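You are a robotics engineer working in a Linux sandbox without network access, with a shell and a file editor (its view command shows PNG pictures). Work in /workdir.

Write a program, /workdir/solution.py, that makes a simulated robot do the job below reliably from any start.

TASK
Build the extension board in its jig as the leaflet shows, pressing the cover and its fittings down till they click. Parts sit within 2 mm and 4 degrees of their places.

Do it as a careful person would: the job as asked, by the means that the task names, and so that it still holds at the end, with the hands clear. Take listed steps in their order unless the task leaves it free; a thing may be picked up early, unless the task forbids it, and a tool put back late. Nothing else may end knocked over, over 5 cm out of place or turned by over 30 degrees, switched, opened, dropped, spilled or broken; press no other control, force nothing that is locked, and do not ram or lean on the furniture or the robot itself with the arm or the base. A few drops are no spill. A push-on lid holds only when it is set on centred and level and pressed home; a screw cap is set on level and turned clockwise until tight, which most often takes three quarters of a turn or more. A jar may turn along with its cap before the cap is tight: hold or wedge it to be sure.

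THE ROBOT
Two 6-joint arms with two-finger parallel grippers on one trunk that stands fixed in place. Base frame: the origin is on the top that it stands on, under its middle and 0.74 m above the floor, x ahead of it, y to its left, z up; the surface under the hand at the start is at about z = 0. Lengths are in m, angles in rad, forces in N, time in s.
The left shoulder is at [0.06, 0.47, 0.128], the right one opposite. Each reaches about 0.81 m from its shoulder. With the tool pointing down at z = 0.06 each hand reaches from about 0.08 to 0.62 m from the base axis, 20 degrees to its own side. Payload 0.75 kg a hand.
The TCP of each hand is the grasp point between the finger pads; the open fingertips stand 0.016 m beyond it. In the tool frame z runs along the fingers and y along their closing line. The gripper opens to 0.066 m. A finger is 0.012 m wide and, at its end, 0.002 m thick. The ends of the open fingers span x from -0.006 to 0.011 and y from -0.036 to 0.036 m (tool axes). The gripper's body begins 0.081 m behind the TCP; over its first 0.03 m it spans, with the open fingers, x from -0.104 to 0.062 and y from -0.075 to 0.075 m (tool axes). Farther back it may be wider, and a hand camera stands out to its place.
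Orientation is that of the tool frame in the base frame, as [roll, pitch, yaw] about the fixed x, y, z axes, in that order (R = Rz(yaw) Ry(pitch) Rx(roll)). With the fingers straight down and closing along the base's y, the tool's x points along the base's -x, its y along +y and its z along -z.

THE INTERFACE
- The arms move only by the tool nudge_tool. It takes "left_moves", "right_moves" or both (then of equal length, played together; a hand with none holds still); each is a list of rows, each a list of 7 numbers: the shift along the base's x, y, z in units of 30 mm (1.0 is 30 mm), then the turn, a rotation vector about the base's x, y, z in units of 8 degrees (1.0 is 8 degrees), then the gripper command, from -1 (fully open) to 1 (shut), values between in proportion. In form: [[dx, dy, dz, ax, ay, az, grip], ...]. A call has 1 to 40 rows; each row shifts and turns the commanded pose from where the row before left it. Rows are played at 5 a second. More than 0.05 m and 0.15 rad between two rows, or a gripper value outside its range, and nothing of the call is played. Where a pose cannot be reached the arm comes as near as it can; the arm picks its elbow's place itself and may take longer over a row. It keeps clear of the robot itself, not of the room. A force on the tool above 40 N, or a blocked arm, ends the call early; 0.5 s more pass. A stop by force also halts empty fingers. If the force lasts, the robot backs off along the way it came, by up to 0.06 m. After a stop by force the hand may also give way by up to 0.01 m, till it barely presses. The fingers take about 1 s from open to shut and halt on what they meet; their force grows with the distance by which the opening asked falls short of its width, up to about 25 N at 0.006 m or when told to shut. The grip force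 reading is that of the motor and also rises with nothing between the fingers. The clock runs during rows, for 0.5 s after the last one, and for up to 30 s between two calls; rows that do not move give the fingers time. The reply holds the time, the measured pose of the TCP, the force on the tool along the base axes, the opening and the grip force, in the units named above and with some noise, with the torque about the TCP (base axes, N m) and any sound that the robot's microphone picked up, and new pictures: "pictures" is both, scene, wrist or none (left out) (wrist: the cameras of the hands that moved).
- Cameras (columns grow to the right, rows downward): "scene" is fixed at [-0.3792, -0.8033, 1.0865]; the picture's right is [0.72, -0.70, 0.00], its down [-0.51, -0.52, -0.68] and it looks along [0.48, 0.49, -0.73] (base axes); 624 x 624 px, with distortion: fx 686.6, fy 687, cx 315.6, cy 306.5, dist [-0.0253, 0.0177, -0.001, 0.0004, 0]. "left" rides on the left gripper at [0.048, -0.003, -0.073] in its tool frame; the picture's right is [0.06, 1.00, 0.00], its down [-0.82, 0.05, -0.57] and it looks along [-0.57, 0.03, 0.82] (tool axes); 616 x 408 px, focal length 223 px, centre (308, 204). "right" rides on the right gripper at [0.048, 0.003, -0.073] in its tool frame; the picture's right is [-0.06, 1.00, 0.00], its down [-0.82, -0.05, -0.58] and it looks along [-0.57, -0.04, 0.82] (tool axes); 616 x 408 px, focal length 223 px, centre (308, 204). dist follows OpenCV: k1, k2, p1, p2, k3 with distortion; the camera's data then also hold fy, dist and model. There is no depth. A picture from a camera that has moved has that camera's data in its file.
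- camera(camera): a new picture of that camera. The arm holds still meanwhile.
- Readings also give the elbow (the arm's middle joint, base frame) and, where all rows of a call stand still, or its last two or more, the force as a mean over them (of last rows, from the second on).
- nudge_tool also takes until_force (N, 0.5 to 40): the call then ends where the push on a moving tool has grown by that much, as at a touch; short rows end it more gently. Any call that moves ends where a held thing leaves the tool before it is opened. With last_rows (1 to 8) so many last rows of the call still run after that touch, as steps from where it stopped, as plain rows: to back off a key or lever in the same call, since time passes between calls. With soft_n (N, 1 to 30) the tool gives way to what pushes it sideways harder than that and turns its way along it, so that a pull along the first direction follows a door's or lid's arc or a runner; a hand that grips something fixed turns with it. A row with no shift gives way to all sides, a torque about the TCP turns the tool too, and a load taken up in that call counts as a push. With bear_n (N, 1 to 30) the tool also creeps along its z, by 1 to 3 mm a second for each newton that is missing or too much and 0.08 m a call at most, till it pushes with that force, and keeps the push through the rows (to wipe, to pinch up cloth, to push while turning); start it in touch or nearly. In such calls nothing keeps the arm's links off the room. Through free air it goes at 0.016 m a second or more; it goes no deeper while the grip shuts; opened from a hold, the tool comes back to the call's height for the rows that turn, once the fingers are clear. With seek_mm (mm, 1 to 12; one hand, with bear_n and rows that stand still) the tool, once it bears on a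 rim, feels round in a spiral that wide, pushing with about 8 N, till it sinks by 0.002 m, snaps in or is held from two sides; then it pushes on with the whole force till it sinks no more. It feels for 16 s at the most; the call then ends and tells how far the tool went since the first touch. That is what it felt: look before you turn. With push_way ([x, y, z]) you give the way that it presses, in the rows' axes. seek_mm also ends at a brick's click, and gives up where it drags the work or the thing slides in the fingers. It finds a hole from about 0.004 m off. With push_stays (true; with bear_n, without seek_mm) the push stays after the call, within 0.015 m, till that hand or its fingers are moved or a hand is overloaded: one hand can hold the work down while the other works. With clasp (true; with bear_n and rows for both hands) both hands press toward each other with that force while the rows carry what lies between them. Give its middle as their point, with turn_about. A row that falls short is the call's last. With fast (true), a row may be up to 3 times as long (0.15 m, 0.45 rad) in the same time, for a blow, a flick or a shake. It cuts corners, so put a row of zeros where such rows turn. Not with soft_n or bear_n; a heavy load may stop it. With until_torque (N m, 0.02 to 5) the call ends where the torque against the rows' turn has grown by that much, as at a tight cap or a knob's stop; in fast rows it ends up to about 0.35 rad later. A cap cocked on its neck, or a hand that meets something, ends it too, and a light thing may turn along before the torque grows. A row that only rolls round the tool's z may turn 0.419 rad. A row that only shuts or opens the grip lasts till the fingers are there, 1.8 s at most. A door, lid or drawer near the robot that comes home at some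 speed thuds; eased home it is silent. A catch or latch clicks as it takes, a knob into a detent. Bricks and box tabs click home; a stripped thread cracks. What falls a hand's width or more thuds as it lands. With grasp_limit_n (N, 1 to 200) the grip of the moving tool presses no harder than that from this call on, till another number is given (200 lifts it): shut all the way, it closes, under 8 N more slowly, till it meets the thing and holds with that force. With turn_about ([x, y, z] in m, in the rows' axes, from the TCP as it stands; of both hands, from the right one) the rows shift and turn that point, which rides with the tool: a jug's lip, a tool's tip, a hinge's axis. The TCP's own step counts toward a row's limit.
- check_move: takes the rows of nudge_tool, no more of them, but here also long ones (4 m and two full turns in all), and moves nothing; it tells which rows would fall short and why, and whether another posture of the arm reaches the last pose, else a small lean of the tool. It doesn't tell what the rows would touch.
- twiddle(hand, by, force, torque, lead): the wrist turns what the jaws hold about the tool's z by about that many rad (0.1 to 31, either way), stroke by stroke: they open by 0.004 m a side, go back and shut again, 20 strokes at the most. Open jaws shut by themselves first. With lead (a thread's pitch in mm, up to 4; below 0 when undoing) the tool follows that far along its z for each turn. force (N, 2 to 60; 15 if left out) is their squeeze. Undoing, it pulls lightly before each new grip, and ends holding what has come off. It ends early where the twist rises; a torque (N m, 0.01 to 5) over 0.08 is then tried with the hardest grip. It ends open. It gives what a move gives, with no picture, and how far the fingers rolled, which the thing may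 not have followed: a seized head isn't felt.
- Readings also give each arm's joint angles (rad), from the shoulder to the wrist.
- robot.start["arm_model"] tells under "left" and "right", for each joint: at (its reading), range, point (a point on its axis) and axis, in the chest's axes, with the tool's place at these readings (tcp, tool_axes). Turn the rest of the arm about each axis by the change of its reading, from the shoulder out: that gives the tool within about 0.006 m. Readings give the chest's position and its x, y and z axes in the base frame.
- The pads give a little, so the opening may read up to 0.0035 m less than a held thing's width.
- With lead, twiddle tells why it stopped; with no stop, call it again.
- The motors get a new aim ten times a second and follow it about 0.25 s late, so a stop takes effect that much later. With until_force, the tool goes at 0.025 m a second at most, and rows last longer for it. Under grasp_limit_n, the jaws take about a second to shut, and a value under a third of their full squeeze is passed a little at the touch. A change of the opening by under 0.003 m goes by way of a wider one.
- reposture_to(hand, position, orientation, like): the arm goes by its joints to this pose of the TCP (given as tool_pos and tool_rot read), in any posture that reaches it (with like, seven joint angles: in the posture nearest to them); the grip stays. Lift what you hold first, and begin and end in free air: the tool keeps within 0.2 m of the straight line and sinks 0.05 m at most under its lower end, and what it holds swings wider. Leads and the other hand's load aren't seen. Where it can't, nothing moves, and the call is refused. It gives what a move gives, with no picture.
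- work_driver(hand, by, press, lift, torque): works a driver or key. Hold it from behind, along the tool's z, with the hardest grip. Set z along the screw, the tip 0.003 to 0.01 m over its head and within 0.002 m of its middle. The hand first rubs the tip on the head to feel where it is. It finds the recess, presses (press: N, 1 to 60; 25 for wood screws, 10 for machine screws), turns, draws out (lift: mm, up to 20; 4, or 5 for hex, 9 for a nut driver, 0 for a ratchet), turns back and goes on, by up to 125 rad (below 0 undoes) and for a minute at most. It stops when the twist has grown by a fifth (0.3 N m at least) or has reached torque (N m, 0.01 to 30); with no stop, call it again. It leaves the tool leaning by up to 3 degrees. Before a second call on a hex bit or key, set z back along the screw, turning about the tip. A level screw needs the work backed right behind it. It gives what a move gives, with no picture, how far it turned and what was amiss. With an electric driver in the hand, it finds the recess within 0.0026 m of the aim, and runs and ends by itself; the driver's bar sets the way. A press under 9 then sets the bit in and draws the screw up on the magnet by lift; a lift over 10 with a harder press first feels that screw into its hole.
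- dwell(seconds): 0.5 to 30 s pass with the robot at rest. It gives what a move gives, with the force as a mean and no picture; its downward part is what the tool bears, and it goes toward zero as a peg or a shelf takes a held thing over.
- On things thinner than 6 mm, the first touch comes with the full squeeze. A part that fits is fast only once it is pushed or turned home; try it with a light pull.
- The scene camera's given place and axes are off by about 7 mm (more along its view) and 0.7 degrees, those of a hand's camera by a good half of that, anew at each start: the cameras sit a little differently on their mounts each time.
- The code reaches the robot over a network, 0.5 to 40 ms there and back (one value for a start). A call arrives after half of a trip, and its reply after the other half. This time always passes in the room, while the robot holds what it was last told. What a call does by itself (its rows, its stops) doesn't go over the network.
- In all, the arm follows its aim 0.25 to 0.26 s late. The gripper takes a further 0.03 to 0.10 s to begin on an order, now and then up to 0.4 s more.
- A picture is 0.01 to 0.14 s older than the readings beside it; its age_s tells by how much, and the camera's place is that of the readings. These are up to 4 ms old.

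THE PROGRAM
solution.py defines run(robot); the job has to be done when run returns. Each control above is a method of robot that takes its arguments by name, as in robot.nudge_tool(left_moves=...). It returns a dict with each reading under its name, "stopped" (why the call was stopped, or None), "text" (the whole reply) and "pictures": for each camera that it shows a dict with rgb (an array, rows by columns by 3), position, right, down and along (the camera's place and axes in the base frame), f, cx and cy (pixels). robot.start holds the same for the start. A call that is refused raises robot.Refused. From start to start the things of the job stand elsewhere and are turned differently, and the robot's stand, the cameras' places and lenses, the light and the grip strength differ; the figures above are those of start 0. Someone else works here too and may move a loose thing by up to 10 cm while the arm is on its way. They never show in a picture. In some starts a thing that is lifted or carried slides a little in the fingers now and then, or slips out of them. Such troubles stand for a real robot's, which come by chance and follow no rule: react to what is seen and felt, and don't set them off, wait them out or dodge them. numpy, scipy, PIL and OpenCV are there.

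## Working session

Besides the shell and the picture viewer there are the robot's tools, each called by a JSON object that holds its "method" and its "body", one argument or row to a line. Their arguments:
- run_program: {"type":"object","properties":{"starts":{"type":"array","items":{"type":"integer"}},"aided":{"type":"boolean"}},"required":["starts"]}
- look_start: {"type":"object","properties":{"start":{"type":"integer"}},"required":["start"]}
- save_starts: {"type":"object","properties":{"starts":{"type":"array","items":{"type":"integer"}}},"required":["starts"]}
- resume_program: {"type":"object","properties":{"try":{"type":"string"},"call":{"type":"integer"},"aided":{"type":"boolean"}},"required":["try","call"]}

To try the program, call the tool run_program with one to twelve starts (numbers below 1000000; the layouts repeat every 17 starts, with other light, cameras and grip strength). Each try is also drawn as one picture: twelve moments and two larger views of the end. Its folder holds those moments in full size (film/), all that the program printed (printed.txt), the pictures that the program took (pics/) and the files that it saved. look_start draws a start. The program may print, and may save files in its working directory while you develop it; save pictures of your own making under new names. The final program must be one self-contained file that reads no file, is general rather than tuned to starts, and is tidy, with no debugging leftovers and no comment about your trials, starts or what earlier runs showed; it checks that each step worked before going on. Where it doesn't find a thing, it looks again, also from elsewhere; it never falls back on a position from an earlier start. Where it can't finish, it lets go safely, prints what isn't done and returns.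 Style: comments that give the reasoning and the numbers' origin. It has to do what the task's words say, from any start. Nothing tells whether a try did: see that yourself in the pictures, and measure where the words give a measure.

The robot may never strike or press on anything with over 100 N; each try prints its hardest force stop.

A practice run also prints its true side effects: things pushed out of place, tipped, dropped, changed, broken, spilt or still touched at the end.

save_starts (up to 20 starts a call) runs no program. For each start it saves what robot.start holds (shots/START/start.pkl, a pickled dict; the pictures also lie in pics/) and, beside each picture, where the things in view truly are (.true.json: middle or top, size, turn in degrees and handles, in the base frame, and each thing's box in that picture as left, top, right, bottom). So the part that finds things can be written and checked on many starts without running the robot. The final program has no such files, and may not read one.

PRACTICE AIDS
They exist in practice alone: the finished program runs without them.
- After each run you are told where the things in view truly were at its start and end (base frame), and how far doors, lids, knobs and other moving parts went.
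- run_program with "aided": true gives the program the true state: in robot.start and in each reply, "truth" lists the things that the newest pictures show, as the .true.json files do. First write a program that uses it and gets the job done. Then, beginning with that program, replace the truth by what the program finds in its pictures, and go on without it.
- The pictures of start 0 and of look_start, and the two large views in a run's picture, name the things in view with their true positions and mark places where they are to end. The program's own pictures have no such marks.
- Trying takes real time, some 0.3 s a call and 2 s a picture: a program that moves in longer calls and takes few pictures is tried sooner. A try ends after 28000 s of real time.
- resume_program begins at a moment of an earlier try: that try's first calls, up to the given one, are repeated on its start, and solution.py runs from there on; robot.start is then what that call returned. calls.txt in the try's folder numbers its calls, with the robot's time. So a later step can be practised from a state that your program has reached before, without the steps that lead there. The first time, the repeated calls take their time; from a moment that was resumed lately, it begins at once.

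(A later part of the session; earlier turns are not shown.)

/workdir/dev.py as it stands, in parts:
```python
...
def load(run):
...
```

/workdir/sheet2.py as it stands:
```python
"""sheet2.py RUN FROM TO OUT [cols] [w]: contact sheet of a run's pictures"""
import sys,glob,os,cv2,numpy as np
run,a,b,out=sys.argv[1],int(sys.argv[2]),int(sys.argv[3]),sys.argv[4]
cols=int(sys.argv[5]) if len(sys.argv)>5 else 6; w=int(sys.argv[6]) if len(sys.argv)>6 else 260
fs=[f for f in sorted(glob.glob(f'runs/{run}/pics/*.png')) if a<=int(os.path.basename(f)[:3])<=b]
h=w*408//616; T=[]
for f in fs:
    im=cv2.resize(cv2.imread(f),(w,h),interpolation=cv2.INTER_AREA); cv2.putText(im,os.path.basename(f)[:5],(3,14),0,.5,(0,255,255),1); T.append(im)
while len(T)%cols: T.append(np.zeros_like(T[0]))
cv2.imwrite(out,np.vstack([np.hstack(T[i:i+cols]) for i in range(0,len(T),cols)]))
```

```bash
cd /workdir && export OMP_NUM_THREADS=1 && python sheet2.py 057_start145 187 203 /tmp/a.png 3 520 && python - <<'E'
import dev,numpy as np
L=dev.load('057_start145')
last=None
for i,(n,k,r,_) in enumerate(L):
    ts=[(np.round(1000*np.array(t['centre'])).tolist(),t['tilt']) for t in r.get('truth') or () if t['name']=='socket insert']
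    if ts and 145<i: print(i,ts)
print([ (t['name'],np.round(1000*np.array(t['centre'])).tolist(),t['yaw']) for t in L[0][2]['truth']])
E
```

```text
146 [([104.0, -24.0, 10.0], 0), ([420.0, -245.0, 10.0], 0), ([364.0, -378.0, 10.0], 0), ([207.0, -445.0, 10.0], 0)]
147 [([104.0, -24.0, 10.0], 0), ([420.0, -245.0, 10.0], 0), ([364.0, -378.0, 10.0], 0), ([207.0, -445.0, 10.0], 0)]
148 [([104.0, -24.0, 10.0], 0), ([420.0, -245.0, 10.0], 0), ([364.0, -378.0, 10.0], 0), ([207.0, -445.0, 10.0], 0)]
149 [([104.0, -24.0, 10.0], 0), ([420.0, -245.0, 10.0], 0), ([364.0, -378.0, 10.0], 0), ([207.0, -445.0, 10.0], 0)]
150 [([104.0, -24.0, 10.0], 0), ([420.0, -245.0, 10.0], 0), ([364.0, -378.0, 10.0], 0), ([207.0, -445.0, 10.0], 0)]
151 [([104.0, -24.0, 10.0], 0), ([420.0, -245.0, 10.0], 0), ([364.0, -378.0, 10.0], 0), ([143.0, -432.0, 10.0], 0)]
152 [([104.0, -24.0, 10.0], 0), ([420.0, -245.0, 10.0], 0), ([364.0, -378.0, 10.0], 0), ([139.0, -431.0, 10.0], 0)]
153 [([104.0, -24.0, 10.0], 0), ([420.0, -245.0, 10.0], 0), ([364.0, -378.0, 10.0], 0), ([139.0, -431.0, 10.0], 0)]
154 [([104.0, -24.0, 10.0], 0), ([420.0, -245.0, 10.0], 0), ([364.0, -378.0, 10.0], 0), ([139.0, -431.0, 10.0], 0)]
155 [([104.0, -24.0, 10.0], 0), ([420.0, -245.0, 10.0], 0), ([364.0, -378.0, 10.0], 0), ([139.0, -431.0, 10.0], 0)]
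156 [([104.0, -24.0, 10.0], 0), ([420.0, -245.0, 10.0], 0), ([364.0, -378.0, 10.0], 0), ([139.0, -431.0, 10.0], 0)]
157 [([104.0, -24.0, 10.0], 0), ([420.0, -245.0, 10.0], 0), ([364.0, -378.0, 10.0], 0), ([139.0, -431.0, 10.0], 0)]
158 [([104.0, -24.0, 10.0], 0), ([420.0, -245.0, 10.0], 0), ([364.0, -378.0, 10.0], 0), ([139.0, -431.0, 10.0], 0)]
159 [([104.0, -24.0, 10.0], 0), ([420.0, -245.0, 10.0], 0), ([364.0, -378.0, 10.0], 0), ([139.0, -431.0, 10.0], 0)]
160 [([104.0, -24.0, 10.0], 0), ([420.0, -245.0, 10.0], 0), ([364.0, -378.0, 10.0], 0), ([139.0, -431.0, 10.0], 0)]
161 [([104.0, -24.0, 10.0], 0), ([420.0, -245.0, 10.0], 0), ([364.0, -378.0, 10.0], 0), ([139.0, -431.0, 10.0], 0)]
162 [([104.0, -24.0, 10.0], 0), ([420.0, -245.0, 10.0], 0), ([364.0, -378.0, 10.0], 0), ([139.0, -431.0, 10.0], 0)]
163 [([104.0, -24.0, 10.0], 0), ([420.0, -245.0, 10.0], 0), ([364.0, -378.0, 10.0], 0), ([139.0, -431.0, 10.0], 0)]
164 [([104.0, -24.0, 10.0], 0), ([420.0, -245.0, 10.0], 0), ([364.0, -378.0, 10.0], 0), ([139.0, -431.0, 10.0], 0)]
165 [([104.0, -24.0, 10.0], 0), ([420.0, -245.0, 10.0], 0), ([364.0, -378.0, 10.0], 0), ([139.0, -431.0, 10.0], 0)]
166 [([104.0, -24.0, 10.0], 0), ([420.0, -245.0, 10.0], 0), ([364.0, -378.0, 10.0], 0), ([139.0, -431.0, 10.0], 0)]
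167 [([104.0, -24.0, 10.0], 0), ([420.0, -245.0, 10.0], 0), ([364.0, -378.0, 10.0], 0), ([139.0, -431.0, 10.0], 0)]
168 [([104.0, -24.0, 10.0], 0), ([420.0, -245.0, 10.0], 0), ([364.0, -378.0, 10.0], 0), ([139.0, -431.0, 10.0], 0)]
169 [([104.0, -23.0, 10.0], 0), ([420.0, -245.0, 10.0], 0), ([364.0, -378.0, 10.0], 0), ([139.0, -431.0, 10.0], 0)]
170 [([105.0, -24.0, 45.0], 0), ([420.0, -245.0, 10.0], 0), ([364.0, -378.0, 10.0], 0), ([139.0, -431.0, 10.0], 0)]
171 [([200.0, 65.0, 84.0], 0), ([420.0, -245.0, 10.0], 0), ([364.0, -378.0, 10.0], 0), ([139.0, -431.0, 10.0], 0)]
172 [([201.0, 65.0, 69.0], 0), ([420.0, -245.0, 10.0], 0), ([364.0, -378.0, 10.0], 0), ([139.0, -431.0, 10.0], 0)]
173 [([199.0, 64.0, 63.0], 0), ([420.0, -245.0, 10.0], 0), ([364.0, -378.0, 10.0], 0), ([139.0, -431.0, 10.0], 0)]
174 [([200.0, 64.0, 63.0], 0), ([420.0, -245.0, 10.0], 0), ([364.0, -378.0, 10.0], 0), ([139.0, -431.0, 10.0], 0)]
175 [([201.0, 64.0, 63.0], 0), ([420.0, -245.0, 10.0], 0), ([364.0, -378.0, 10.0], 0), ([139.0, -431.0, 10.0], 0)]
176 [([200.0, 64.0, 63.0], 0), ([420.0, -245.0, 10.0], 0), ([364.0, -378.0, 10.0], 0), ([139.0, -431.0, 10.0], 0)]
177 [([201.0, 63.0, 58.0], 0), ([420.0, -245.0, 10.0], 0), ([364.0, -378.0, 10.0], 0), ([139.0, -431.0, 10.0], 0)]
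178 [([201.0, 62.0, 57.0], 1), ([420.0, -245.0, 10.0], 0), ([364.0, -378.0, 10.0], 0), ([139.0, -431.0, 10.0], 0)]
179 [([201.0, 63.0, 51.0], 0), ([420.0, -245.0, 10.0], 0), ([364.0, -378.0, 10.0], 0), ([139.0, -431.0, 10.0], 0)]
180 [([201.0, 63.0, 52.0], 0), ([420.0, -245.0, 10.0], 0), ([364.0, -378.0, 10.0], 0), ([139.0, -431.0, 10.0], 0)]
181 [([199.0, 63.0, 50.0], 0), ([420.0, -245.0, 10.0], 0), ([364.0, -378.0, 10.0], 0), ([139.0, -431.0, 10.0], 0)]
182 [([199.0, 63.0, 50.0], 0), ([420.0, -245.0, 10.0], 0), ([364.0, -378.0, 10.0], 0), ([139.0, -431.0, 10.0], 0)]
183 [([199.0, 63.0, 50.0], 0), ([420.0, -245.0, 10.0], 0), ([364.0, -378.0, 10.0], 0), ([139.0, -431.0, 10.0], 0)]
184 [([199.0, 63.0, 50.0], 0), ([420.0, -245.0, 10.0], 0), ([364.0, -378.0, 10.0], 0), ([139.0, -431.0, 10.0], 0)]
185 [([199.0, 63.0, 50.0], 0), ([420.0, -245.0, 10.0], 0), ([364.0, -378.0, 10.0], 0), ([139.0, -431.0, 10.0], 0)]
186 [([200.0, 63.0, 49.0], 0), ([420.0, -245.0, 10.0], 0), ([364.0, -378.0, 10.0], 0), ([139.0, -431.0, 10.0], 0)]
187 [([200.0, 63.0, 49.0], 0), ([420.0, -245.0, 10.0], 0), ([364.0, -378.0, 10.0], 0), ([139.0, -431.0, 10.0], 0)]
188 [([200.0, 63.0, 49.0], 0), ([420.0, -245.0, 10.0], 0), ([364.0, -378.0, 10.0], 0), ([139.0, -431.0, 10.0], 0)]
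189 [([200.0, 63.0, 49.0], 0), ([420.0, -245.0, 10.0], 0), ([364.0, -378.0, 10.0], 0), ([139.0, -431.0, 10.0], 0)]
190 [([200.0, 64.0, 49.0], 0), ([420.0, -245.0, 10.0], 0), ([364.0, -378.0, 10.0], 0), ([139.0, -431.0, 10.0], 0)]
191 [([200.0, 64.0, 49.0], 0), ([420.0, -245.0, 10.0], 0), ([364.0, -378.0, 10.0], 0), ([139.0, -431.0, 10.0], 0)]
192 [([200.0, 64.0, 49.0], 0), ([420.0, -245.0, 10.0], 0), ([364.0, -378.0, 10.0], 0), ([139.0, -431.0, 10.0], 0)]
193 [([200.0, 64.0, 49.0], 0), ([420.0, -245.0, 10.0], 0), ([364.0, -378.0, 10.0], 0), ([139.0, -431.0, 10.0], 0)]
194 [([200.0, 64.0, 49.0], 0), ([420.0, -245.0, 10.0], 0), ([364.0, -378.0, 10.0], 0), ([139.0, -431.0, 10.0], 0)]
195 [([200.0, 64.0, 49.0], 0), ([420.0, -245.0, 10.0], 0), ([364.0, -378.0, 10.0], 0), ([139.0, -431.0, 10.0], 0)]
196 [([200.0, 64.0, 49.0], 0), ([420.0, -245.0, 10.0], 0), ([364.0, -378.0, 10.0], 0), ([139.0, -431.0, 10.0], 0)]
197 [([200.0, 64.0, 49.0], 0), ([420.0, -246.0, 10.0], 0), ([364.0, -378.0, 10.0], 0), ([139.0, -431.0, 10.0], 0)]
198 [([200.0, 64.0, 49.0], 0), ([420.0, -246.0, 44.0], 0), ([364.0, -378.0, 10.0], 0), ([139.0, -431.0, 10.0], 0)]
199 [([200.0, 64.0, 49.0], 0), ([271.0, -9.0, 86.0], 26), ([364.0, -378.0, 10.0], 0), ([139.0, -431.0, 10.0], 0)]
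200 [([200.0, 64.0, 49.0], 0), ([200.0, 17.0, 76.0], 2), ([364.0, -378.0, 10.0], 0), ([139.0, -431.0, 10.0], 0)]
201 [([200.0, 64.0, 49.0], 0), ([199.0, 17.0, 69.0], 1), ([364.0, -378.0, 10.0], 0), ([139.0, -431.0, 10.0], 0)]
202 [([200.0, 64.0, 49.0], 0), ([201.0, 18.0, 65.0], 1), ([364.0, -378.0, 10.0], 0), ([139.0, -431.0, 10.0], 0)]
203 [([200.0, 64.0, 49.0], 0), ([199.0, 17.0, 64.0], 1), ([364.0, -378.0, 10.0], 0), ([139.0, -431.0, 10.0], 0)]
204 [([200.0, 64.0, 49.0], 0), ([199.0, 17.0, 58.0], 1), ([364.0, -378.0, 10.0], 0), ([139.0, -431.0, 10.0], 0)]
205 [([200.0, 64.0, 49.0], 0), ([199.0, 17.0, 52.0], 1), ([364.0, -378.0, 10.0], 0), ([139.0, -431.0, 10.0], 0)]
206 [([200.0, 64.0, 49.0], 0), ([199.0, 17.0, 50.0], 0), ([364.0, -378.0, 10.0], 0), ([139.0, -431.0, 10.0], 0)]
207 [([200.0, 64.0, 49.0], 0), ([199.0, 17.0, 50.0], 0), ([364.0, -378.0, 10.0], 0), ([139.0, -431.0, 10.0], 0)]
208 [([200.0, 64.0, 49.0], 0), ([199.0, 17.0, 50.0], 0), ([364.0, -378.0, 10.0], 0), ([139.0, -431.0, 10.0], 0)]
209 [([200.0, 64.0, 49.0], 0), ([199.0, 17.0, 50.0], 0), ([364.0, -378.0, 10.0], 0), ([139.0, -431.0, 10.0], 0)]
210 [([200.0, 64.0, 49.0], 0), ([199.0, 18.0, 50.0], 0), ([364.0, -378.0, 10.0], 0), ([139.0, -431.0, 10.0], 0)]
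211 [([200.0, 64.0, 49.0], 0), ([199.0, 18.0, 49.0], 0), ([364.0, -378.0, 10.0], 0), ([139.0, -431.0, 10.0], 0)]
212 [([200.0, 64.0, 49.0], 0), ([199.0, 18.0, 49.0], 0), ([364.0, -378.0, 10.0], 0), ([139.0, -431.0, 10.0], 0)]
213 [([200.0, 65.0, 49.0], 0), ([199.0, 19.0, 49.0], 0), ([364.0, -378.0, 10.0], 0), ([139.0, -431.0, 10.0], 0)]
214 [([200.0, 65.0, 49.0], 0), ([199.0, 19.0, 49.0], 0), ([364.0, -378.0, 10.0], 0), ([139.0, -431.0, 10.0], 0)]
215 [([200.0, 65.0, 49.0], 0), ([199.0, 19.0, 49.0], 0), ([364.0, -378.0, 10.0], 0), ([139.0, -431.0, 10.0], 0)]
216 [([200.0, 65.0, 49.0], 0), ([199.0, 19.0, 49.0], 0), ([364.0, -378.0, 10.0], 0), ([139.0, -431.0, 10.0], 0)]
217 [([200.0, 64.0, 49.0], 0), ([199.0, 18.0, 49.0], 0), ([364.0, -378.0, 10.0], 0), ([139.0, -431.0, 10.0], 0)]
218 [([200.0, 64.0, 49.0], 0), ([199.0, 18.0, 49.0], 0), ([364.0, -378.0, 10.0], 0), ([139.0, -431.0, 10.0], 0)]
219 [([200.0, 64.0, 49.0], 0), ([199.0, 18.0, 49.0], 0), ([364.0, -378.0, 10.0], 0), ([139.0, -431.0, 10.0], 0)]
220 [([200.0, 64.0, 49.0], 0), ([199.0, 18.0, 49.0], 0), ([364.0, -378.0, 10.0], 0), ([139.0, -431.0, 10.0], 0)]
221 [([200.0, 64.0, 49.0], 0), ([199.0, 18.0, 49.0], 0), ([364.0, -378.0, 10.0], 0), ([139.0, -431.0, 10.0], 0)]
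222 [([200.0, 64.0, 49.0], 0), ([199.0, 18.0, 49.0], 0), ([364.0, -378.0, 10.0], 0), ([139.0, -431.0, 10.0], 0)]
223 [([200.0, 64.0, 49.0], 0), ([199.0, 18.0, 49.0], 0), ([363.0, -378.0, 10.0], 0), ([139.0, -431.0, 10.0], 0)]
224 [([200.0, 64.0, 49.0], 0), ([199.0, 18.0, 49.0], 0), ([363.0, -377.0, 45.0], 0), ([139.0, -431.0, 10.0], 0)]
225 [([200.0, 64.0, 49.0], 0), ([199.0, 18.0, 49.0], 0), ([199.0, -29.0, 85.0], 0), ([139.0, -431.0, 10.0], 0)]
226 [([200.0, 64.0, 49.0], 0), ([199.0, 18.0, 49.0], 0), ([199.0, -28.0, 70.0], 0), ([139.0, -431.0, 10.0], 0)]
227 [([200.0, 64.0, 49.0], 0), ([199.0, 18.0, 49.0], 0), ([200.0, -28.0, 63.0], 0), ([139.0, -431.0, 10.0], 0)]
228 [([200.0, 64.0, 49.0], 0), ([199.0, 18.0, 49.0], 0), ([200.0, -28.0, 64.0], 0), ([139.0, -431.0, 10.0], 0)]
229 [([200.0, 64.0, 49.0], 0), ([199.0, 18.0, 49.0], 0), ([199.0, -28.0, 63.0], 1), ([139.0, -431.0, 10.0], 0)]
230 [([200.0, 64.0, 49.0], 0), ([199.0, 18.0, 49.0], 0), ([199.0, -28.0, 58.0], 0), ([139.0, -431.0, 10.0], 0)]
231 [([200.0, 64.0, 49.0], 0), ([199.0, 18.0, 49.0], 0), ([199.0, -28.0, 53.0], 0), ([139.0, -431.0, 10.0], 0)]
232 [([200.0, 64.0, 49.0], 0), ([199.0, 18.0, 49.0], 0), ([199.0, -28.0, 50.0], 0), ([139.0, -431.0, 10.0], 0)]
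233 [([200.0, 64.0, 49.0], 0), ([199.0, 18.0, 49.0], 0), ([199.0, -28.0, 50.0], 0), ([139.0, -431.0, 10.0], 0)]
234 [([200.0, 64.0, 49.0], 0), ([199.0, 18.0, 49.0], 0), ([199.0, -28.0, 50.0], 0), ([139.0, -431.0, 10.0], 0)]
235 [([200.0, 64.0, 49.0], 0), ([199.0, 18.0, 49.0], 0), ([199.0, -28.0, 50.0], 0), ([139.0, -431.0, 10.0], 0)]
236 [([200.0, 64.0, 49.0], 0), ([199.0, 18.0, 49.0], 0), ([199.0, -28.0, 50.0], 0), ([139.0, -431.0, 10.0], 0)]
237 [([200.0, 64.0, 49.0], 0), ([199.0, 18.0, 49.0], 0), ([199.0, -28.0, 50.0], 0), ([139.0, -431.0, 10.0], 0)]
238 [([200.0, 64.0, 49.0], 0), ([199.0, 18.0, 49.0], 0), ([199.0, -28.0, 49.0], 0), ([139.0, -431.0, 10.0], 0)]
239 [([200.0, 64.0, 49.0], 0), ([199.0, 18.0, 49.0], 0), ([199.0, -28.0, 49.0], 0), ([139.0, -431.0, 10.0], 0)]
240 [([200.0, 64.0, 49.0], 0), ([199.0, 18.0, 49.0], 0), ([199.0, -28.0, 49.0], 0), ([139.0, -431.0, 10.0], 0)]
241 [([200.0, 64.0, 49.0], 0), ([199.0, 18.0, 49.0], 0), ([199.0, -28.0, 49.0], 0), ([139.0, -431.0, 10.0], 0)]
242 [([200.0, 64.0, 49.0], 0), ([199.0, 18.0, 49.0], 0), ([199.0, -28.0, 49.0], 0), ([139.0, -431.0, 10.0], 0)]
243 [([200.0, 64.0, 49.0], 0), ([199.0, 18.0, 49.0], 0), ([199.0, -28.0, 49.0], 0), ([139.0, -431.0, 10.0], 0)]
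244 [([200.0, 64.0, 49.0], 0), ([199.0, 18.0, 49.0], 0), ([199.0, -28.0, 49.0], 0), ([139.0, -431.0, 10.0], 0)]
245 [([200.0, 64.0, 49.0], 0), ([199.0, 18.0, 49.0], 0), ([199.0, -28.0, 49.0], 0), ([139.0, -431.0, 10.0], 0)]
246 [([200.0, 64.0, 49.0], 0), ([199.0, 18.0, 49.0], 0), ([199.0, -28.0, 49.0], 0), ([139.0, -431.0, 10.0], 0)]
247 [([200.0, 64.0, 49.0], 0), ([199.0, 18.0, 49.0], 0), ([199.0, -28.0, 49.0], 0), ([139.0, -431.0, 10.0], 0)]
248 [([200.0, 64.0, 49.0], 0), ([199.0, 18.0, 49.0], 0), ([199.0, -28.0, 49.0], 0), ([139.0, -431.0, 10.0], 0)]
249 [([200.0, 64.0, 49.0], 0), ([199.0, 18.0, 49.0], 0), ([199.0, -28.0, 49.0], 0), ([139.0, -431.0, 10.0], 0)]
250 [([200.0, 64.0, 49.0], 0), ([199.0, 18.0, 49.0], 0), ([199.0, -28.0, 49.0], 0), ([139.0, -431.0, 10.0], 0)]
251 [([200.0, 64.0, 49.0], 0), ([199.0, 18.0, 49.0], 0), ([199.0, -28.0, 49.0], 0), ([139.0, -431.0, 10.0], 0)]
252 [([200.0, 64.0, 49.0], 0), ([199.0, 18.0, 49.0], 0), ([199.0, -28.0, 49.0], 0), ([139.0, -431.0, 10.0], 0)]
253 [([200.0, 64.0, 49.0], 0), ([199.0, 18.0, 49.0], 0), ([199.0, -28.0, 49.0], 0), ([139.0, -431.0, 10.0], 0)]
254 [([200.0, 64.0, 49.0], 0), ([199.0, 18.0, 49.0], 0), ([199.0, -28.0, 49.0], 0), ([139.0, -431.0, 10.0], 0)]
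255 [([200.0, 64.0, 49.0], 0), ([199.0, 18.0, 49.0], 0), ([199.0, -28.0, 49.0], 0), ([139.0, -431.0, 10.0], 0)]
256 [([200.0, 64.0, 49.0], 0), ([199.0, 18.0, 49.0], 0), ([199.0, -28.0, 49.0], 0), ([139.0, -431.0, 10.0], 0)]
257 [([200.0, 64.0, 49.0], 0), ([199.0, 18.0, 49.0], 0), ([199.0, -28.0, 49.0], 0), ([139.0, -431.0, 10.0], 0)]
258 [([200.0, 64.0, 49.0], 0), ([199.0, 18.0, 49.0], 0), ([199.0, -28.0, 49.0], 0), ([139.0, -431.0, 10.0], 0)]
259 [([200.0, 64.0, 49.0], 0), ([199.0, 18.0, 49.0], 0), ([199.0, -28.0, 49.0], 0), ([139.0, -431.0, 10.0], 0)]
260 [([200.0, 64.0, 49.0], 0), ([199.0, 18.0, 49.0], 0), ([199.0, -28.0, 49.0], 0), ([139.0, -431.0, 10.0], 0)]
261 [([200.0, 64.0, 49.0], 0), ([199.0, 18.0, 49.0], 0), ([199.0, -28.0, 49.0], 0), ([139.0, -431.0, 10.0], 0)]
262 [([200.0, 64.0, 49.0], 0), ([199.0, 18.0, 49.0], 0), ([199.0, -28.0, 49.0], 0), ([139.0, -431.0, 10.0], 0)]
263 [([200.0, 64.0, 49.0], 0), ([199.0, 18.0, 49.0], 0), ([199.0, -28.0, 49.0], 0), ([139.0, -431.0, 10.0], 0)]
264 [([200.0, 64.0, 49.0], 0), ([199.0, 18.0, 49.0], 0), ([199.0, -28.0, 49.0], 0), ([139.0, -431.0, 10.0], 0)]
265 [([200.0, 64.0, 49.0], 0), ([199.0, 18.0, 49.0], 0), ([199.0, -28.0, 49.0], 0), ([139.0, -431.0, 10.0], 0)]
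266 [([200.0, 64.0, 49.0], 0), ([199.0, 18.0, 49.0], 0), ([199.0, -28.0, 49.0], 0), ([139.0, -431.0, 10.0], 0)]
267 [([200.0, 64.0, 49.0], 0), ([199.0, 18.0, 49.0], 0), ([199.0, -28.0, 49.0], 0), ([139.0, -431.0, 10.0], 0)]
268 [([200.0, 64.0, 49.0], 0), ([199.0, 18.0, 49.0], 0), ([199.0, -28.0, 49.0], 0), ([139.0, -431.0, 10.0], 0)]
269 [([200.0, 64.0, 49.0], 0), ([199.0, 18.0, 49.0], 0), ([199.0, -28.0, 49.0], 0), ([139.0, -431.0, 10.0], 0)]
270 [([200.0, 64.0, 49.0], 0), ([199.0, 18.0, 49.0], 0), ([199.0, -28.0, 49.0], 0), ([139.0, -431.0, 10.0], 0)]
271 [([200.0, 64.0, 49.0], 0), ([199.0, 18.0, 49.0], 0), ([199.0, -28.0, 49.0], 0), ([139.0, -431.0, 10.0], 0)]
272 [([200.0, 64.0, 49.0], 0), ([199.0, 18.0, 49.0], 0), ([199.0, -28.0, 49.0], 0), ([139.0, -431.0, 10.0], 0)]
273 [([200.0, 64.0, 49.0], 0), ([199.0, 18.0, 49.0], 0), ([199.0, -28.0, 49.0], 0), ([139.0, -431.0, 10.0], 0)]
274 [([200.0, 64.0, 49.0], 0), ([199.0, 18.0, 49.0], 0), ([199.0, -28.0, 49.0], 0), ([139.0, -431.0, 10.0], 0)]
275 [([200.0, 64.0, 49.0], 0), ([199.0, 18.0, 49.0], 0), ([199.0, -28.0, 49.0], 0), ([139.0, -431.0, 10.0], 0)]
276 [([200.0, 64.0, 49.0], 0), ([199.0, 18.0, 49.0], 0), ([199.0, -28.0, 49.0], 0), ([139.0, -431.0, 10.0], 0)]
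277 [([200.0, 64.0, 49.0], 0), ([199.0, 18.0, 49.0], 0), ([199.0, -28.0, 49.0], 0), ([139.0, -431.0, 10.0], 0)]
278 [([200.0, 64.0, 49.0], 0), ([199.0, 18.0, 49.0], 0), ([199.0, -28.0, 49.0], 0), ([139.0, -431.0, 10.0], 0)]
279 [([200.0, 64.0, 49.0], 0), ([199.0, 18.0, 49.0], 0), ([199.0, -28.0, 49.0], 0), ([139.0, -431.0, 10.0], 0)]
280 [([200.0, 64.0, 49.0], 0), ([199.0, 18.0, 49.0], 0), ([199.0, -28.0, 49.0], 0), ([139.0, -431.0, 10.0], 0)]
281 [([200.0, 64.0, 49.0], 0), ([199.0, 18.0, 49.0], 0), ([199.0, -28.0, 49.0], 0), ([139.0, -431.0, 10.0], 0)]
282 [([200.0, 64.0, 49.0], 0), ([199.0, 18.0, 49.0], 0), ([199.0, -28.0, 49.0], 0), ([139.0, -431.0, 10.0], 0)]
283 [([200.0, 64.0, 49.0], 0), ([199.0, 18.0, 49.0], 0), ([199.0, -28.0, 49.0], 0), ([139.0, -431.0, 10.0], 0)]
284 [([200.0, 64.0, 49.0], 0), ([199.0, 18.0, 49.0], 0), ([199.0, -28.0, 49.0], 0), ([139.0, -431.0, 10.0], 0)]
285 [([200.0, 64.0, 49.0], 0), ([199.0, 18.0, 49.0], 0), ([199.0, -28.0, 49.0], 0), ([139.0, -431.0, 10.0], 0)]
286 [([200.0, 64.0, 49.0], 0), ([199.0, 18.0, 49.0], 0), ([199.0, -28.0, 49.0], 0), ([139.0, -431.0, 10.0], 0)]
287 [([200.0, 64.0, 49.0], 0), ([199.0, 18.0, 49.0], 0), ([199.0, -28.0, 49.0], 0), ([139.0, -431.0, 10.0], 0)]
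288 [([200.0, 64.0, 49.0], 0), ([199.0, 18.0, 49.0], 0), ([199.0, -28.0, 49.0], 0), ([139.0, -431.0, 10.0], 0)]
289 [([200.0, 64.0, 49.0], 0), ([199.0, 18.0, 49.0], 0), ([199.0, -28.0, 49.0], 0), ([139.0, -431.0, 10.0], 0)]
[('white lower shell', [222.0, 357.0, 11.0], 83.0), ('red contact strip', [454.0, -388.0, 12.0], -66.0), ('green contact strip', [44.0, -313.0, 12.0], -110.0), ('black contact strip', [200.0, -279.0, 17.0], -89.0), ('terminal block', [112.0, 66.0, 10.0], -21.0), ('blue cover', [325.0, 22.0, 14.0], 93.0), ('socket insert', [104.0, -24.0, 10.0], 165.0), ('socket insert', [420.0, -245.0, 10.0], 159.0), ('socket insert', [364.0, -378.0, 10.0], 78.0), ('socket insert', [207.0, -445.0, 10.0], 154.0), ('switch module', [352.0, 284.0, 11.0], 169.0), ('fuse holder', [313.0, 184.0, 11.0], -114.0), ('pilot lens', [425.0, 266.0, 10.0], -70.0), ('leaflet', [499.0, 25.0, 133.0], -90.0), ('strip stand', [233.0, -278.0, 6.0], -89.0), ('small parts stand', [305.0, 395.0, 7.0], -90.0)]
```

View /tmp/a.png

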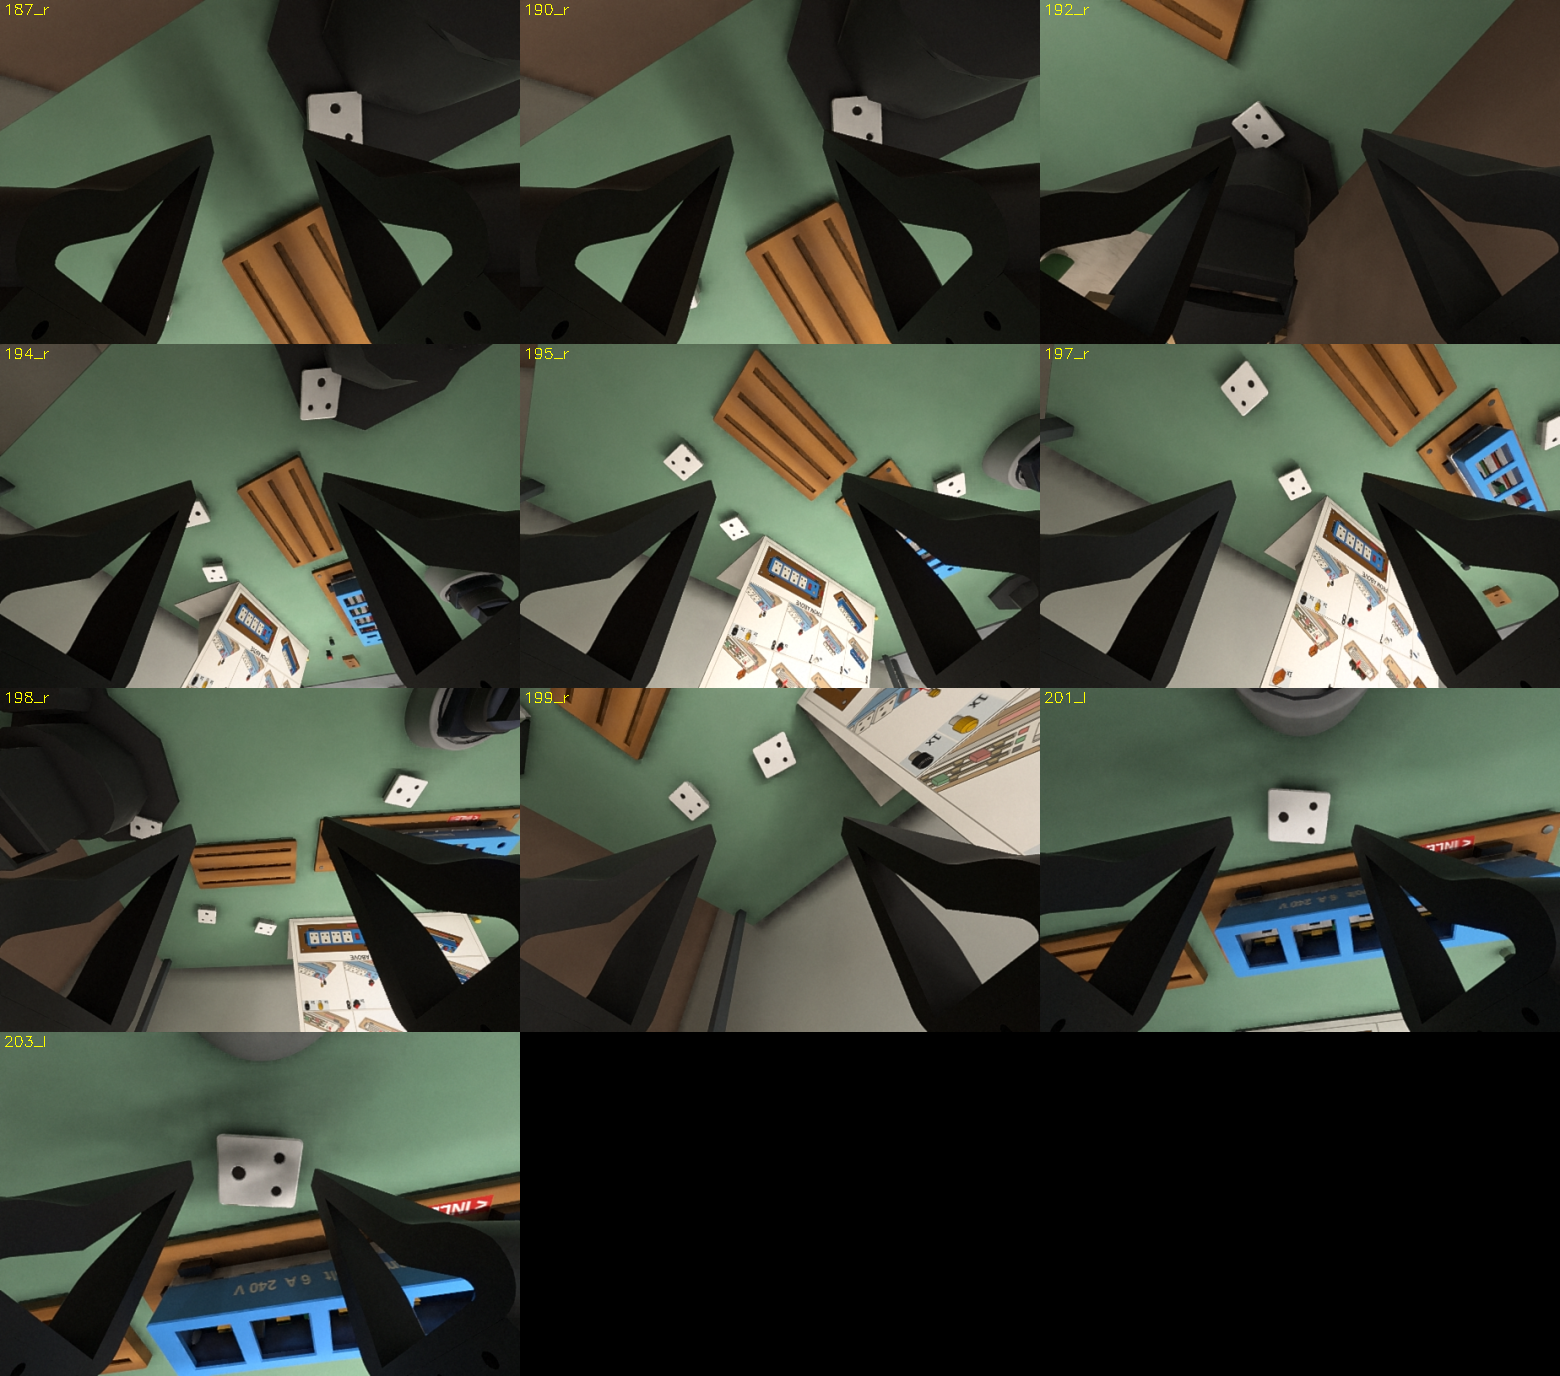

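```bash
cd /workdir && cat src/c_models.py
```

```text
from b_mesh import *
#<
# ---------------------------------------------------------------------------------------------
# The things of the job. Each frame lies in the middle of the foot. On the board, x runs from the
# inlet to the far end and y away from the robot, as in the leaflet's view from above. Sizes are
# the parts' own, in mm. Colours are those of level faces beside a table that looks like TABLE.
# ---------------------------------------------------------------------------------------------

TABLE, WOOD, DARK = np.array([110, 140, 110]), np.array([160, 105, 52]), np.array([50, 48, 46])
WHITE, BLUE, RED = np.array([250, 248, 232]), np.array([84, 168, 235]), np.array([205, 52, 42])
GREEN, BRASS, STEEL = np.array([55, 150, 75]), np.array([110, 85, 22]), np.array([125, 122, 102])
ORANGE, YELLOW = np.array([245, 133, 45]), np.array([230, 185, 37])

JIG_TOP, SHELL_TOP, COVER_TOP = 10, 22, 50   # heights over the table once assembled
RECESS, SLOT = 8, 7                          # depth of the shell's channels and of the stand's slots
CHANNELS = {"red": -16, "green": 0, "black": 16}
WINDOWS = (-39, 7, 53, 99)
STRIP_COLOURS = {"red": RED, "green": GREEN, "black": DARK}
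TABS = {"red": -46, "green": 0, "black": 46}
LEAFLET_LEAN = 30 * DEG


def jig_mesh():
    m, top = Mesh(), JIG_TOP
    label = m.mark(oblong(50, 12, top, -70, -44.2), RED)
    m.solid([oblong(329, 109.6, z, radius=2.6) for z in (0, top)], WOOD, [label])
    m.box(14, 24, top, top + 5.5, RED, -155.3)
    stop = ((top, 0), (top + 4, 0), (top + 8, 3))  # height, and set-back of the chamfered inner side
    for x, side in itertools.product((-108, 108), (-1, 1)):
        m.solid([oblong(24, 10 - c, z, x, side * (34.7 + c / 2)) for z, c in stop], DARK)
    for end, y, width in ((1, 0, 40), (-1, -21, 12), (-1, 21, 12)):
        m.solid([oblong(10 - c, width, z, end * (136.7 + c / 2), y) for z, c in stop], DARK)
    return m.done()


def shell_mesh():
    m = Mesh()
    holes = [m.pit(oblong(19.8, 33.4, 12, -92), RECESS, 0.8 * WHITE, 0.7 * WHITE)]
    for name, y in CHANNELS.items():
        holes.append(m.pit(oblong(177.4, 6.4, 12, 30, y), RECESS, 0.8 * WHITE, 0.58 * WHITE))
        holes.append(m.mark(oblong(9, 9, 12, -67.1, y), STRIP_COLOURS[name]))
    m.solid([oblong(262, 58, z, radius=3.2) for z in (0, 12)], WHITE, holes)
    m.box(3, 21.6, 2, 12, DARK, -132.5)
    for x, y in itertools.product((-124.7, 124.7), (-22.1, 22.1)):
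        m.solid([circle(r, z, x, y, 8) for r, z in ((2.8, 12), (2.8, 18.5), (1, 22))], WHITE)
    return m.done()


def cover_mesh():
    m = Mesh()
    holes = [oblong(35.2, 39.3, 28, x) for x in WINDOWS] + [oblong(15.2, 23.2, 28, -79)]
    holes += [circle(4.5, 28, -109, 13.5), circle(5.5, 28, -109, -13.5)]
    m.solid([oblong(262, 58, z, radius=3.4) for z in (0, 28)], BLUE,
            [m.pit(hole, 4, 0.5 * BLUE) for hole in holes])
    m.pit(oblong(252, 50, 24), 23.9, 0.25 * BLUE, 0.45 * TABLE)
    return m.done()


def strip_mesh(name):
    m = Mesh()
    m.box(176, 5.4, 0, 8, 0.7 * STRIP_COLOURS[name])  # it lies in the shade of what it carries
    m.box(172, 3.7, 8, 10.4, 1.1 * BRASS)
    for x, y in itertools.product(WINDOWS, (-2, 2)):
        m.box(10, 0.8, 8, 14.5, 2 * BRASS, x - 30, y)
    m.box(15.4, 7.8, 8, 23, STRIP_COLOURS[name], TABS[name])
    return m.done()


def terminal_mesh():
    m = Mesh()
    screws = [m.mark(circle(2.75, 18.8, x, y, 10), 0.7 * BRASS) for x in (-4.5, 4.5) for y in (-10, 0, 10)]
    m.solid([oblong(18.3, 32.1, z) for z in (0, 18.8)], ORANGE, screws)
    return m.done()


def socket_mesh():
    m = Mesh(gloss=0.8)
    holes = [m.mark(circle(r, 18.9, x, y, 12), 0.7 * DARK)
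             for r, x, y in ((3.9, 0, 11.2), (2.9, -9.5, -11), (2.9, 9.5, -11))]
    m.box(34, 38, 0, 11.5, 0.6 * WHITE)
    m.solid([oblong(39.8, 45.8, z, radius=2.5) for z in (11.5, 18.9)], WHITE, holes)
    return m.done()


def switch_mesh():
    m = Mesh(gloss=0.25)
    m.box(14, 22, 0, 11, DARK)
    m.solid([oblong(18.6, 27.7, z, radius=1.2) for z in (11, 18)], DARK)
    rocker = oblong(12.2, 20.2, 20.3, 0, -0.4)
    rocker[:, 2] += 1.45 * np.sign(rocker[:, 1])
    m.solid([oblong(12.2, 20.2, 18, 0, -0.4), rocker], RED)
    return m.done()


def turned_mesh(stem, head, stem_colour, colour):
    m = Mesh(gloss=0.37)
    m.solid([circle(stem, z) for z in (0, head[0][1])], stem_colour)
    m.solid([circle(r, z) for r, z in head], colour)
    m.done().sharp[:] = False  # with the glints on it, only its outline is to be trusted
    return m


def stand_mesh():
    m = Mesh()
    slots = [m.pit(oblong(181.4, 8.2, 12, 0, y), SLOT, 0.7 * WOOD, 0.3 * WOOD) for y in (-33, 0, 33)]
    m.solid([oblong(200, 100, z, radius=3) for z in (0, 12)], WOOD, slots)
    return m.done()


def block_mesh():
    m = Mesh()
    holes = [m.mark(circle(5, 14, x, 0, 12), 0.25 * WOOD) for x in (-22, 22)]
    m.solid([oblong(90, 40, z, radius=3) for z in (0, 14)], WOOD, holes)
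    return m.done()


def leaflet_mesh():
    """The easel's face with its two large drawings. Its frame lies in the middle of the front edge."""
    m = Mesh()

    def leaning(outline):
        return np.array([[x, y * np.sin(LEAFLET_LEAN), y * np.cos(LEAFLET_LEAN)] for x, y, *_ in outline])

    jigs = leaning(oblong(181, 62, 0, 102, 47)), leaning([(-175, 60), (-52, 13), (-20, 36), (-150, 86)])
    boards = leaning(oblong(146, 35, 0, 102, 47)), leaning([(-152, 60), (-56, 27), (-41, 41), (-142, 79)])
    for jig, board in zip(jigs, boards):
        m.face(jig, 0.75 * WOOD, [m.mark(board, 0.7 * BLUE)])
    m.face(leaning(oblong(420, 306, 0, 0, 153)), 0.85 * WHITE, jigs)
    return m.done()


def finger_mesh(side):
    """A finger's blade in the tool's frame, with the inner side of its tip at y = 0."""
    m, rings = Mesh(), []
    for z, front, back, inner, outer in ((-43, 20.4, -22.3, 5.9, 27.5), (15, 9.0, -0.9, -0.1, 1.7)):
        ring = np.array([[front, outer, z], [back, outer, z], [back, inner, z], [front, inner, z]])
        rings.append((ring * [1, side, 1])[::side])
    m.solid(rings, 0.6 * DARK)
    m.done().sharp[:] = False  # its dark faces cannot be told apart: only the outline is of use
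    return m


FINGERS = {side: finger_mesh(side) for side in (1, -1)}
FINGERTIP = np.array([4.0, 0, 15.5])  # midway between the middles of both tips, in the tool's frame


class Kind:
    """What is known about one sort of thing.

    grips: (turn of the closing line from the part's y, width there); grip_at: where the fingertips
    go; slide: how far along x the grip may be moved; turns: turns about z that leave it the same;
    depth: how far it goes into its place; clicks: whether it has to be pressed home; press_at:
    where, if not on the middle of its top; straddle: how far apart the fingers are then, along y.
    """

    def __init__(self, name, mesh, grips=(), grip_at=(0, 0, 0), slide=0, turns=1, depth=0,
                 clicks=False, press_at=None, straddle=0):
        self.name, self.mesh, self.grips, self.grip_at = name, mesh, grips, np.array(grip_at, float)
        self.slide, self.turns, self.depth, self.clicks = slide, turns, depth, clicks
        self.body = [(mesh, np.eye(4))]
        self.symmetries = [flat(0, 0, 0, 2 * np.pi * k / turns) for k in range(turns)]
        self.top = mesh.high[2]
        self.press_at, self.straddle = press_at or (0, 0, self.top), straddle
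        self.radius = np.linalg.norm(np.maximum(mesh.high, -mesh.low)[:2])
        # Any higher than this over its place, it may be standing on the rim; a long one with one end.
        self.proud = depth - 4 if self.radius < 50 else depth / 2 - 0.5
        self.gauge = 35 < (mesh.high - mesh.low)[1] < 120  # broad and level, so of use for the calibration


QUARTER = np.pi / 2
ROUND = 12  # a round part is tried at this many turns
JIG, LEAFLET = Kind("jig", jig_mesh()), Kind("leaflet", leaflet_mesh())
STAND, BLOCK = Kind("strip stand", stand_mesh(), turns=2), Kind("small parts stand", block_mesh(), turns=2)
# The fingertips stay 1 to 3 mm over whatever the part comes to rest in.
SHELL = Kind("shell", shell_mesh(), [(0, 58)], (0, 0, 3), slide=40, depth=8)
COVER = Kind("cover", cover_mesh(), [(0, 58)], (0, 0, 11), slide=40, depth=10, clicks=True,
             press_at=(-16, 0, 28))  # on a bar between two windows
STRIPS = {name: Kind(name + " strip", strip_mesh(name), [(0, 8)], (TABS[name], 0, 14.5),
                     turns=1 if TABS[name] else 2, depth=RECESS) for name in CHANNELS}
TERMINAL = Kind("terminal block", terminal_mesh(), [(0, 32), (QUARTER, 18)], (0, 0, 9.5),
                turns=2, depth=RECESS)
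SOCKET = Kind("socket", socket_mesh(), [(0, 46), (QUARTER, 40)], (0, 0, 11), depth=11, clicks=True)
# A push on the sloping rocker would tilt the switch, and a catch holds a part as it finds it. So a
# finger presses on each end of its frame, with 2 mm to spare toward the rocker's high end and the edge.
SWITCH = Kind("switch", switch_mesh(), [(0, 28), (QUARTER, 19)], (0, 0, 11), depth=11, clicks=True,
              press_at=(0, 0.2, 18), straddle=23)
LENS = Kind("pilot lens", turned_mesh(3.6, ((5.9, 9), (5.9, 18), (3.6, 20.7)), 0.9 * WHITE, YELLOW),
            [(k * np.pi / 6, 12) for k in range(6)], (0, 0, 9), turns=ROUND, depth=9, clicks=True)
FUSE = Kind("fuse holder", turned_mesh(4.4, ((6.9, 9), (6.9, 20.8)), STEEL, DARK),
            [(k * np.pi / 6, 14) for k in range(6)], (0, 0, 9), turns=ROUND, depth=9, clicks=True)

# The leaflet's steps in their order: each part with its place in the jig's frame.
STEPS = ([(SHELL, flat(0, 0, JIG_TOP))]
         + [(STRIPS[name], flat(30, y, SHELL_TOP - RECESS)) for name, y in CHANNELS.items()]
         + [(TERMINAL, flat(-92, 0, SHELL_TOP - RECESS)), (COVER, flat(0, 0, SHELL_TOP))]
         + [(kind, flat(x, y, COVER_TOP - kind.depth)) for kind, x, y in
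            [(SOCKET, x, 0) for x in WINDOWS] + [(SWITCH, -79, 0), (LENS, -109, 13.5), (FUSE, -109, -13.5)]])
# Large things are sought first, so that no piece of them is taken for a small one.
SOUGHT = (LEAFLET, JIG, STAND, COVER, SHELL, BLOCK, SOCKET, TERMINAL, *STRIPS.values(), SWITCH, LENS, FUSE)
RACKS = {LENS: BLOCK, FUSE: BLOCK, **{strip: STAND for strip in STRIPS.values()}}
COUNTS = {kind: len(WINDOWS) if kind is SOCKET else 1 for kind in SOUGHT}
```

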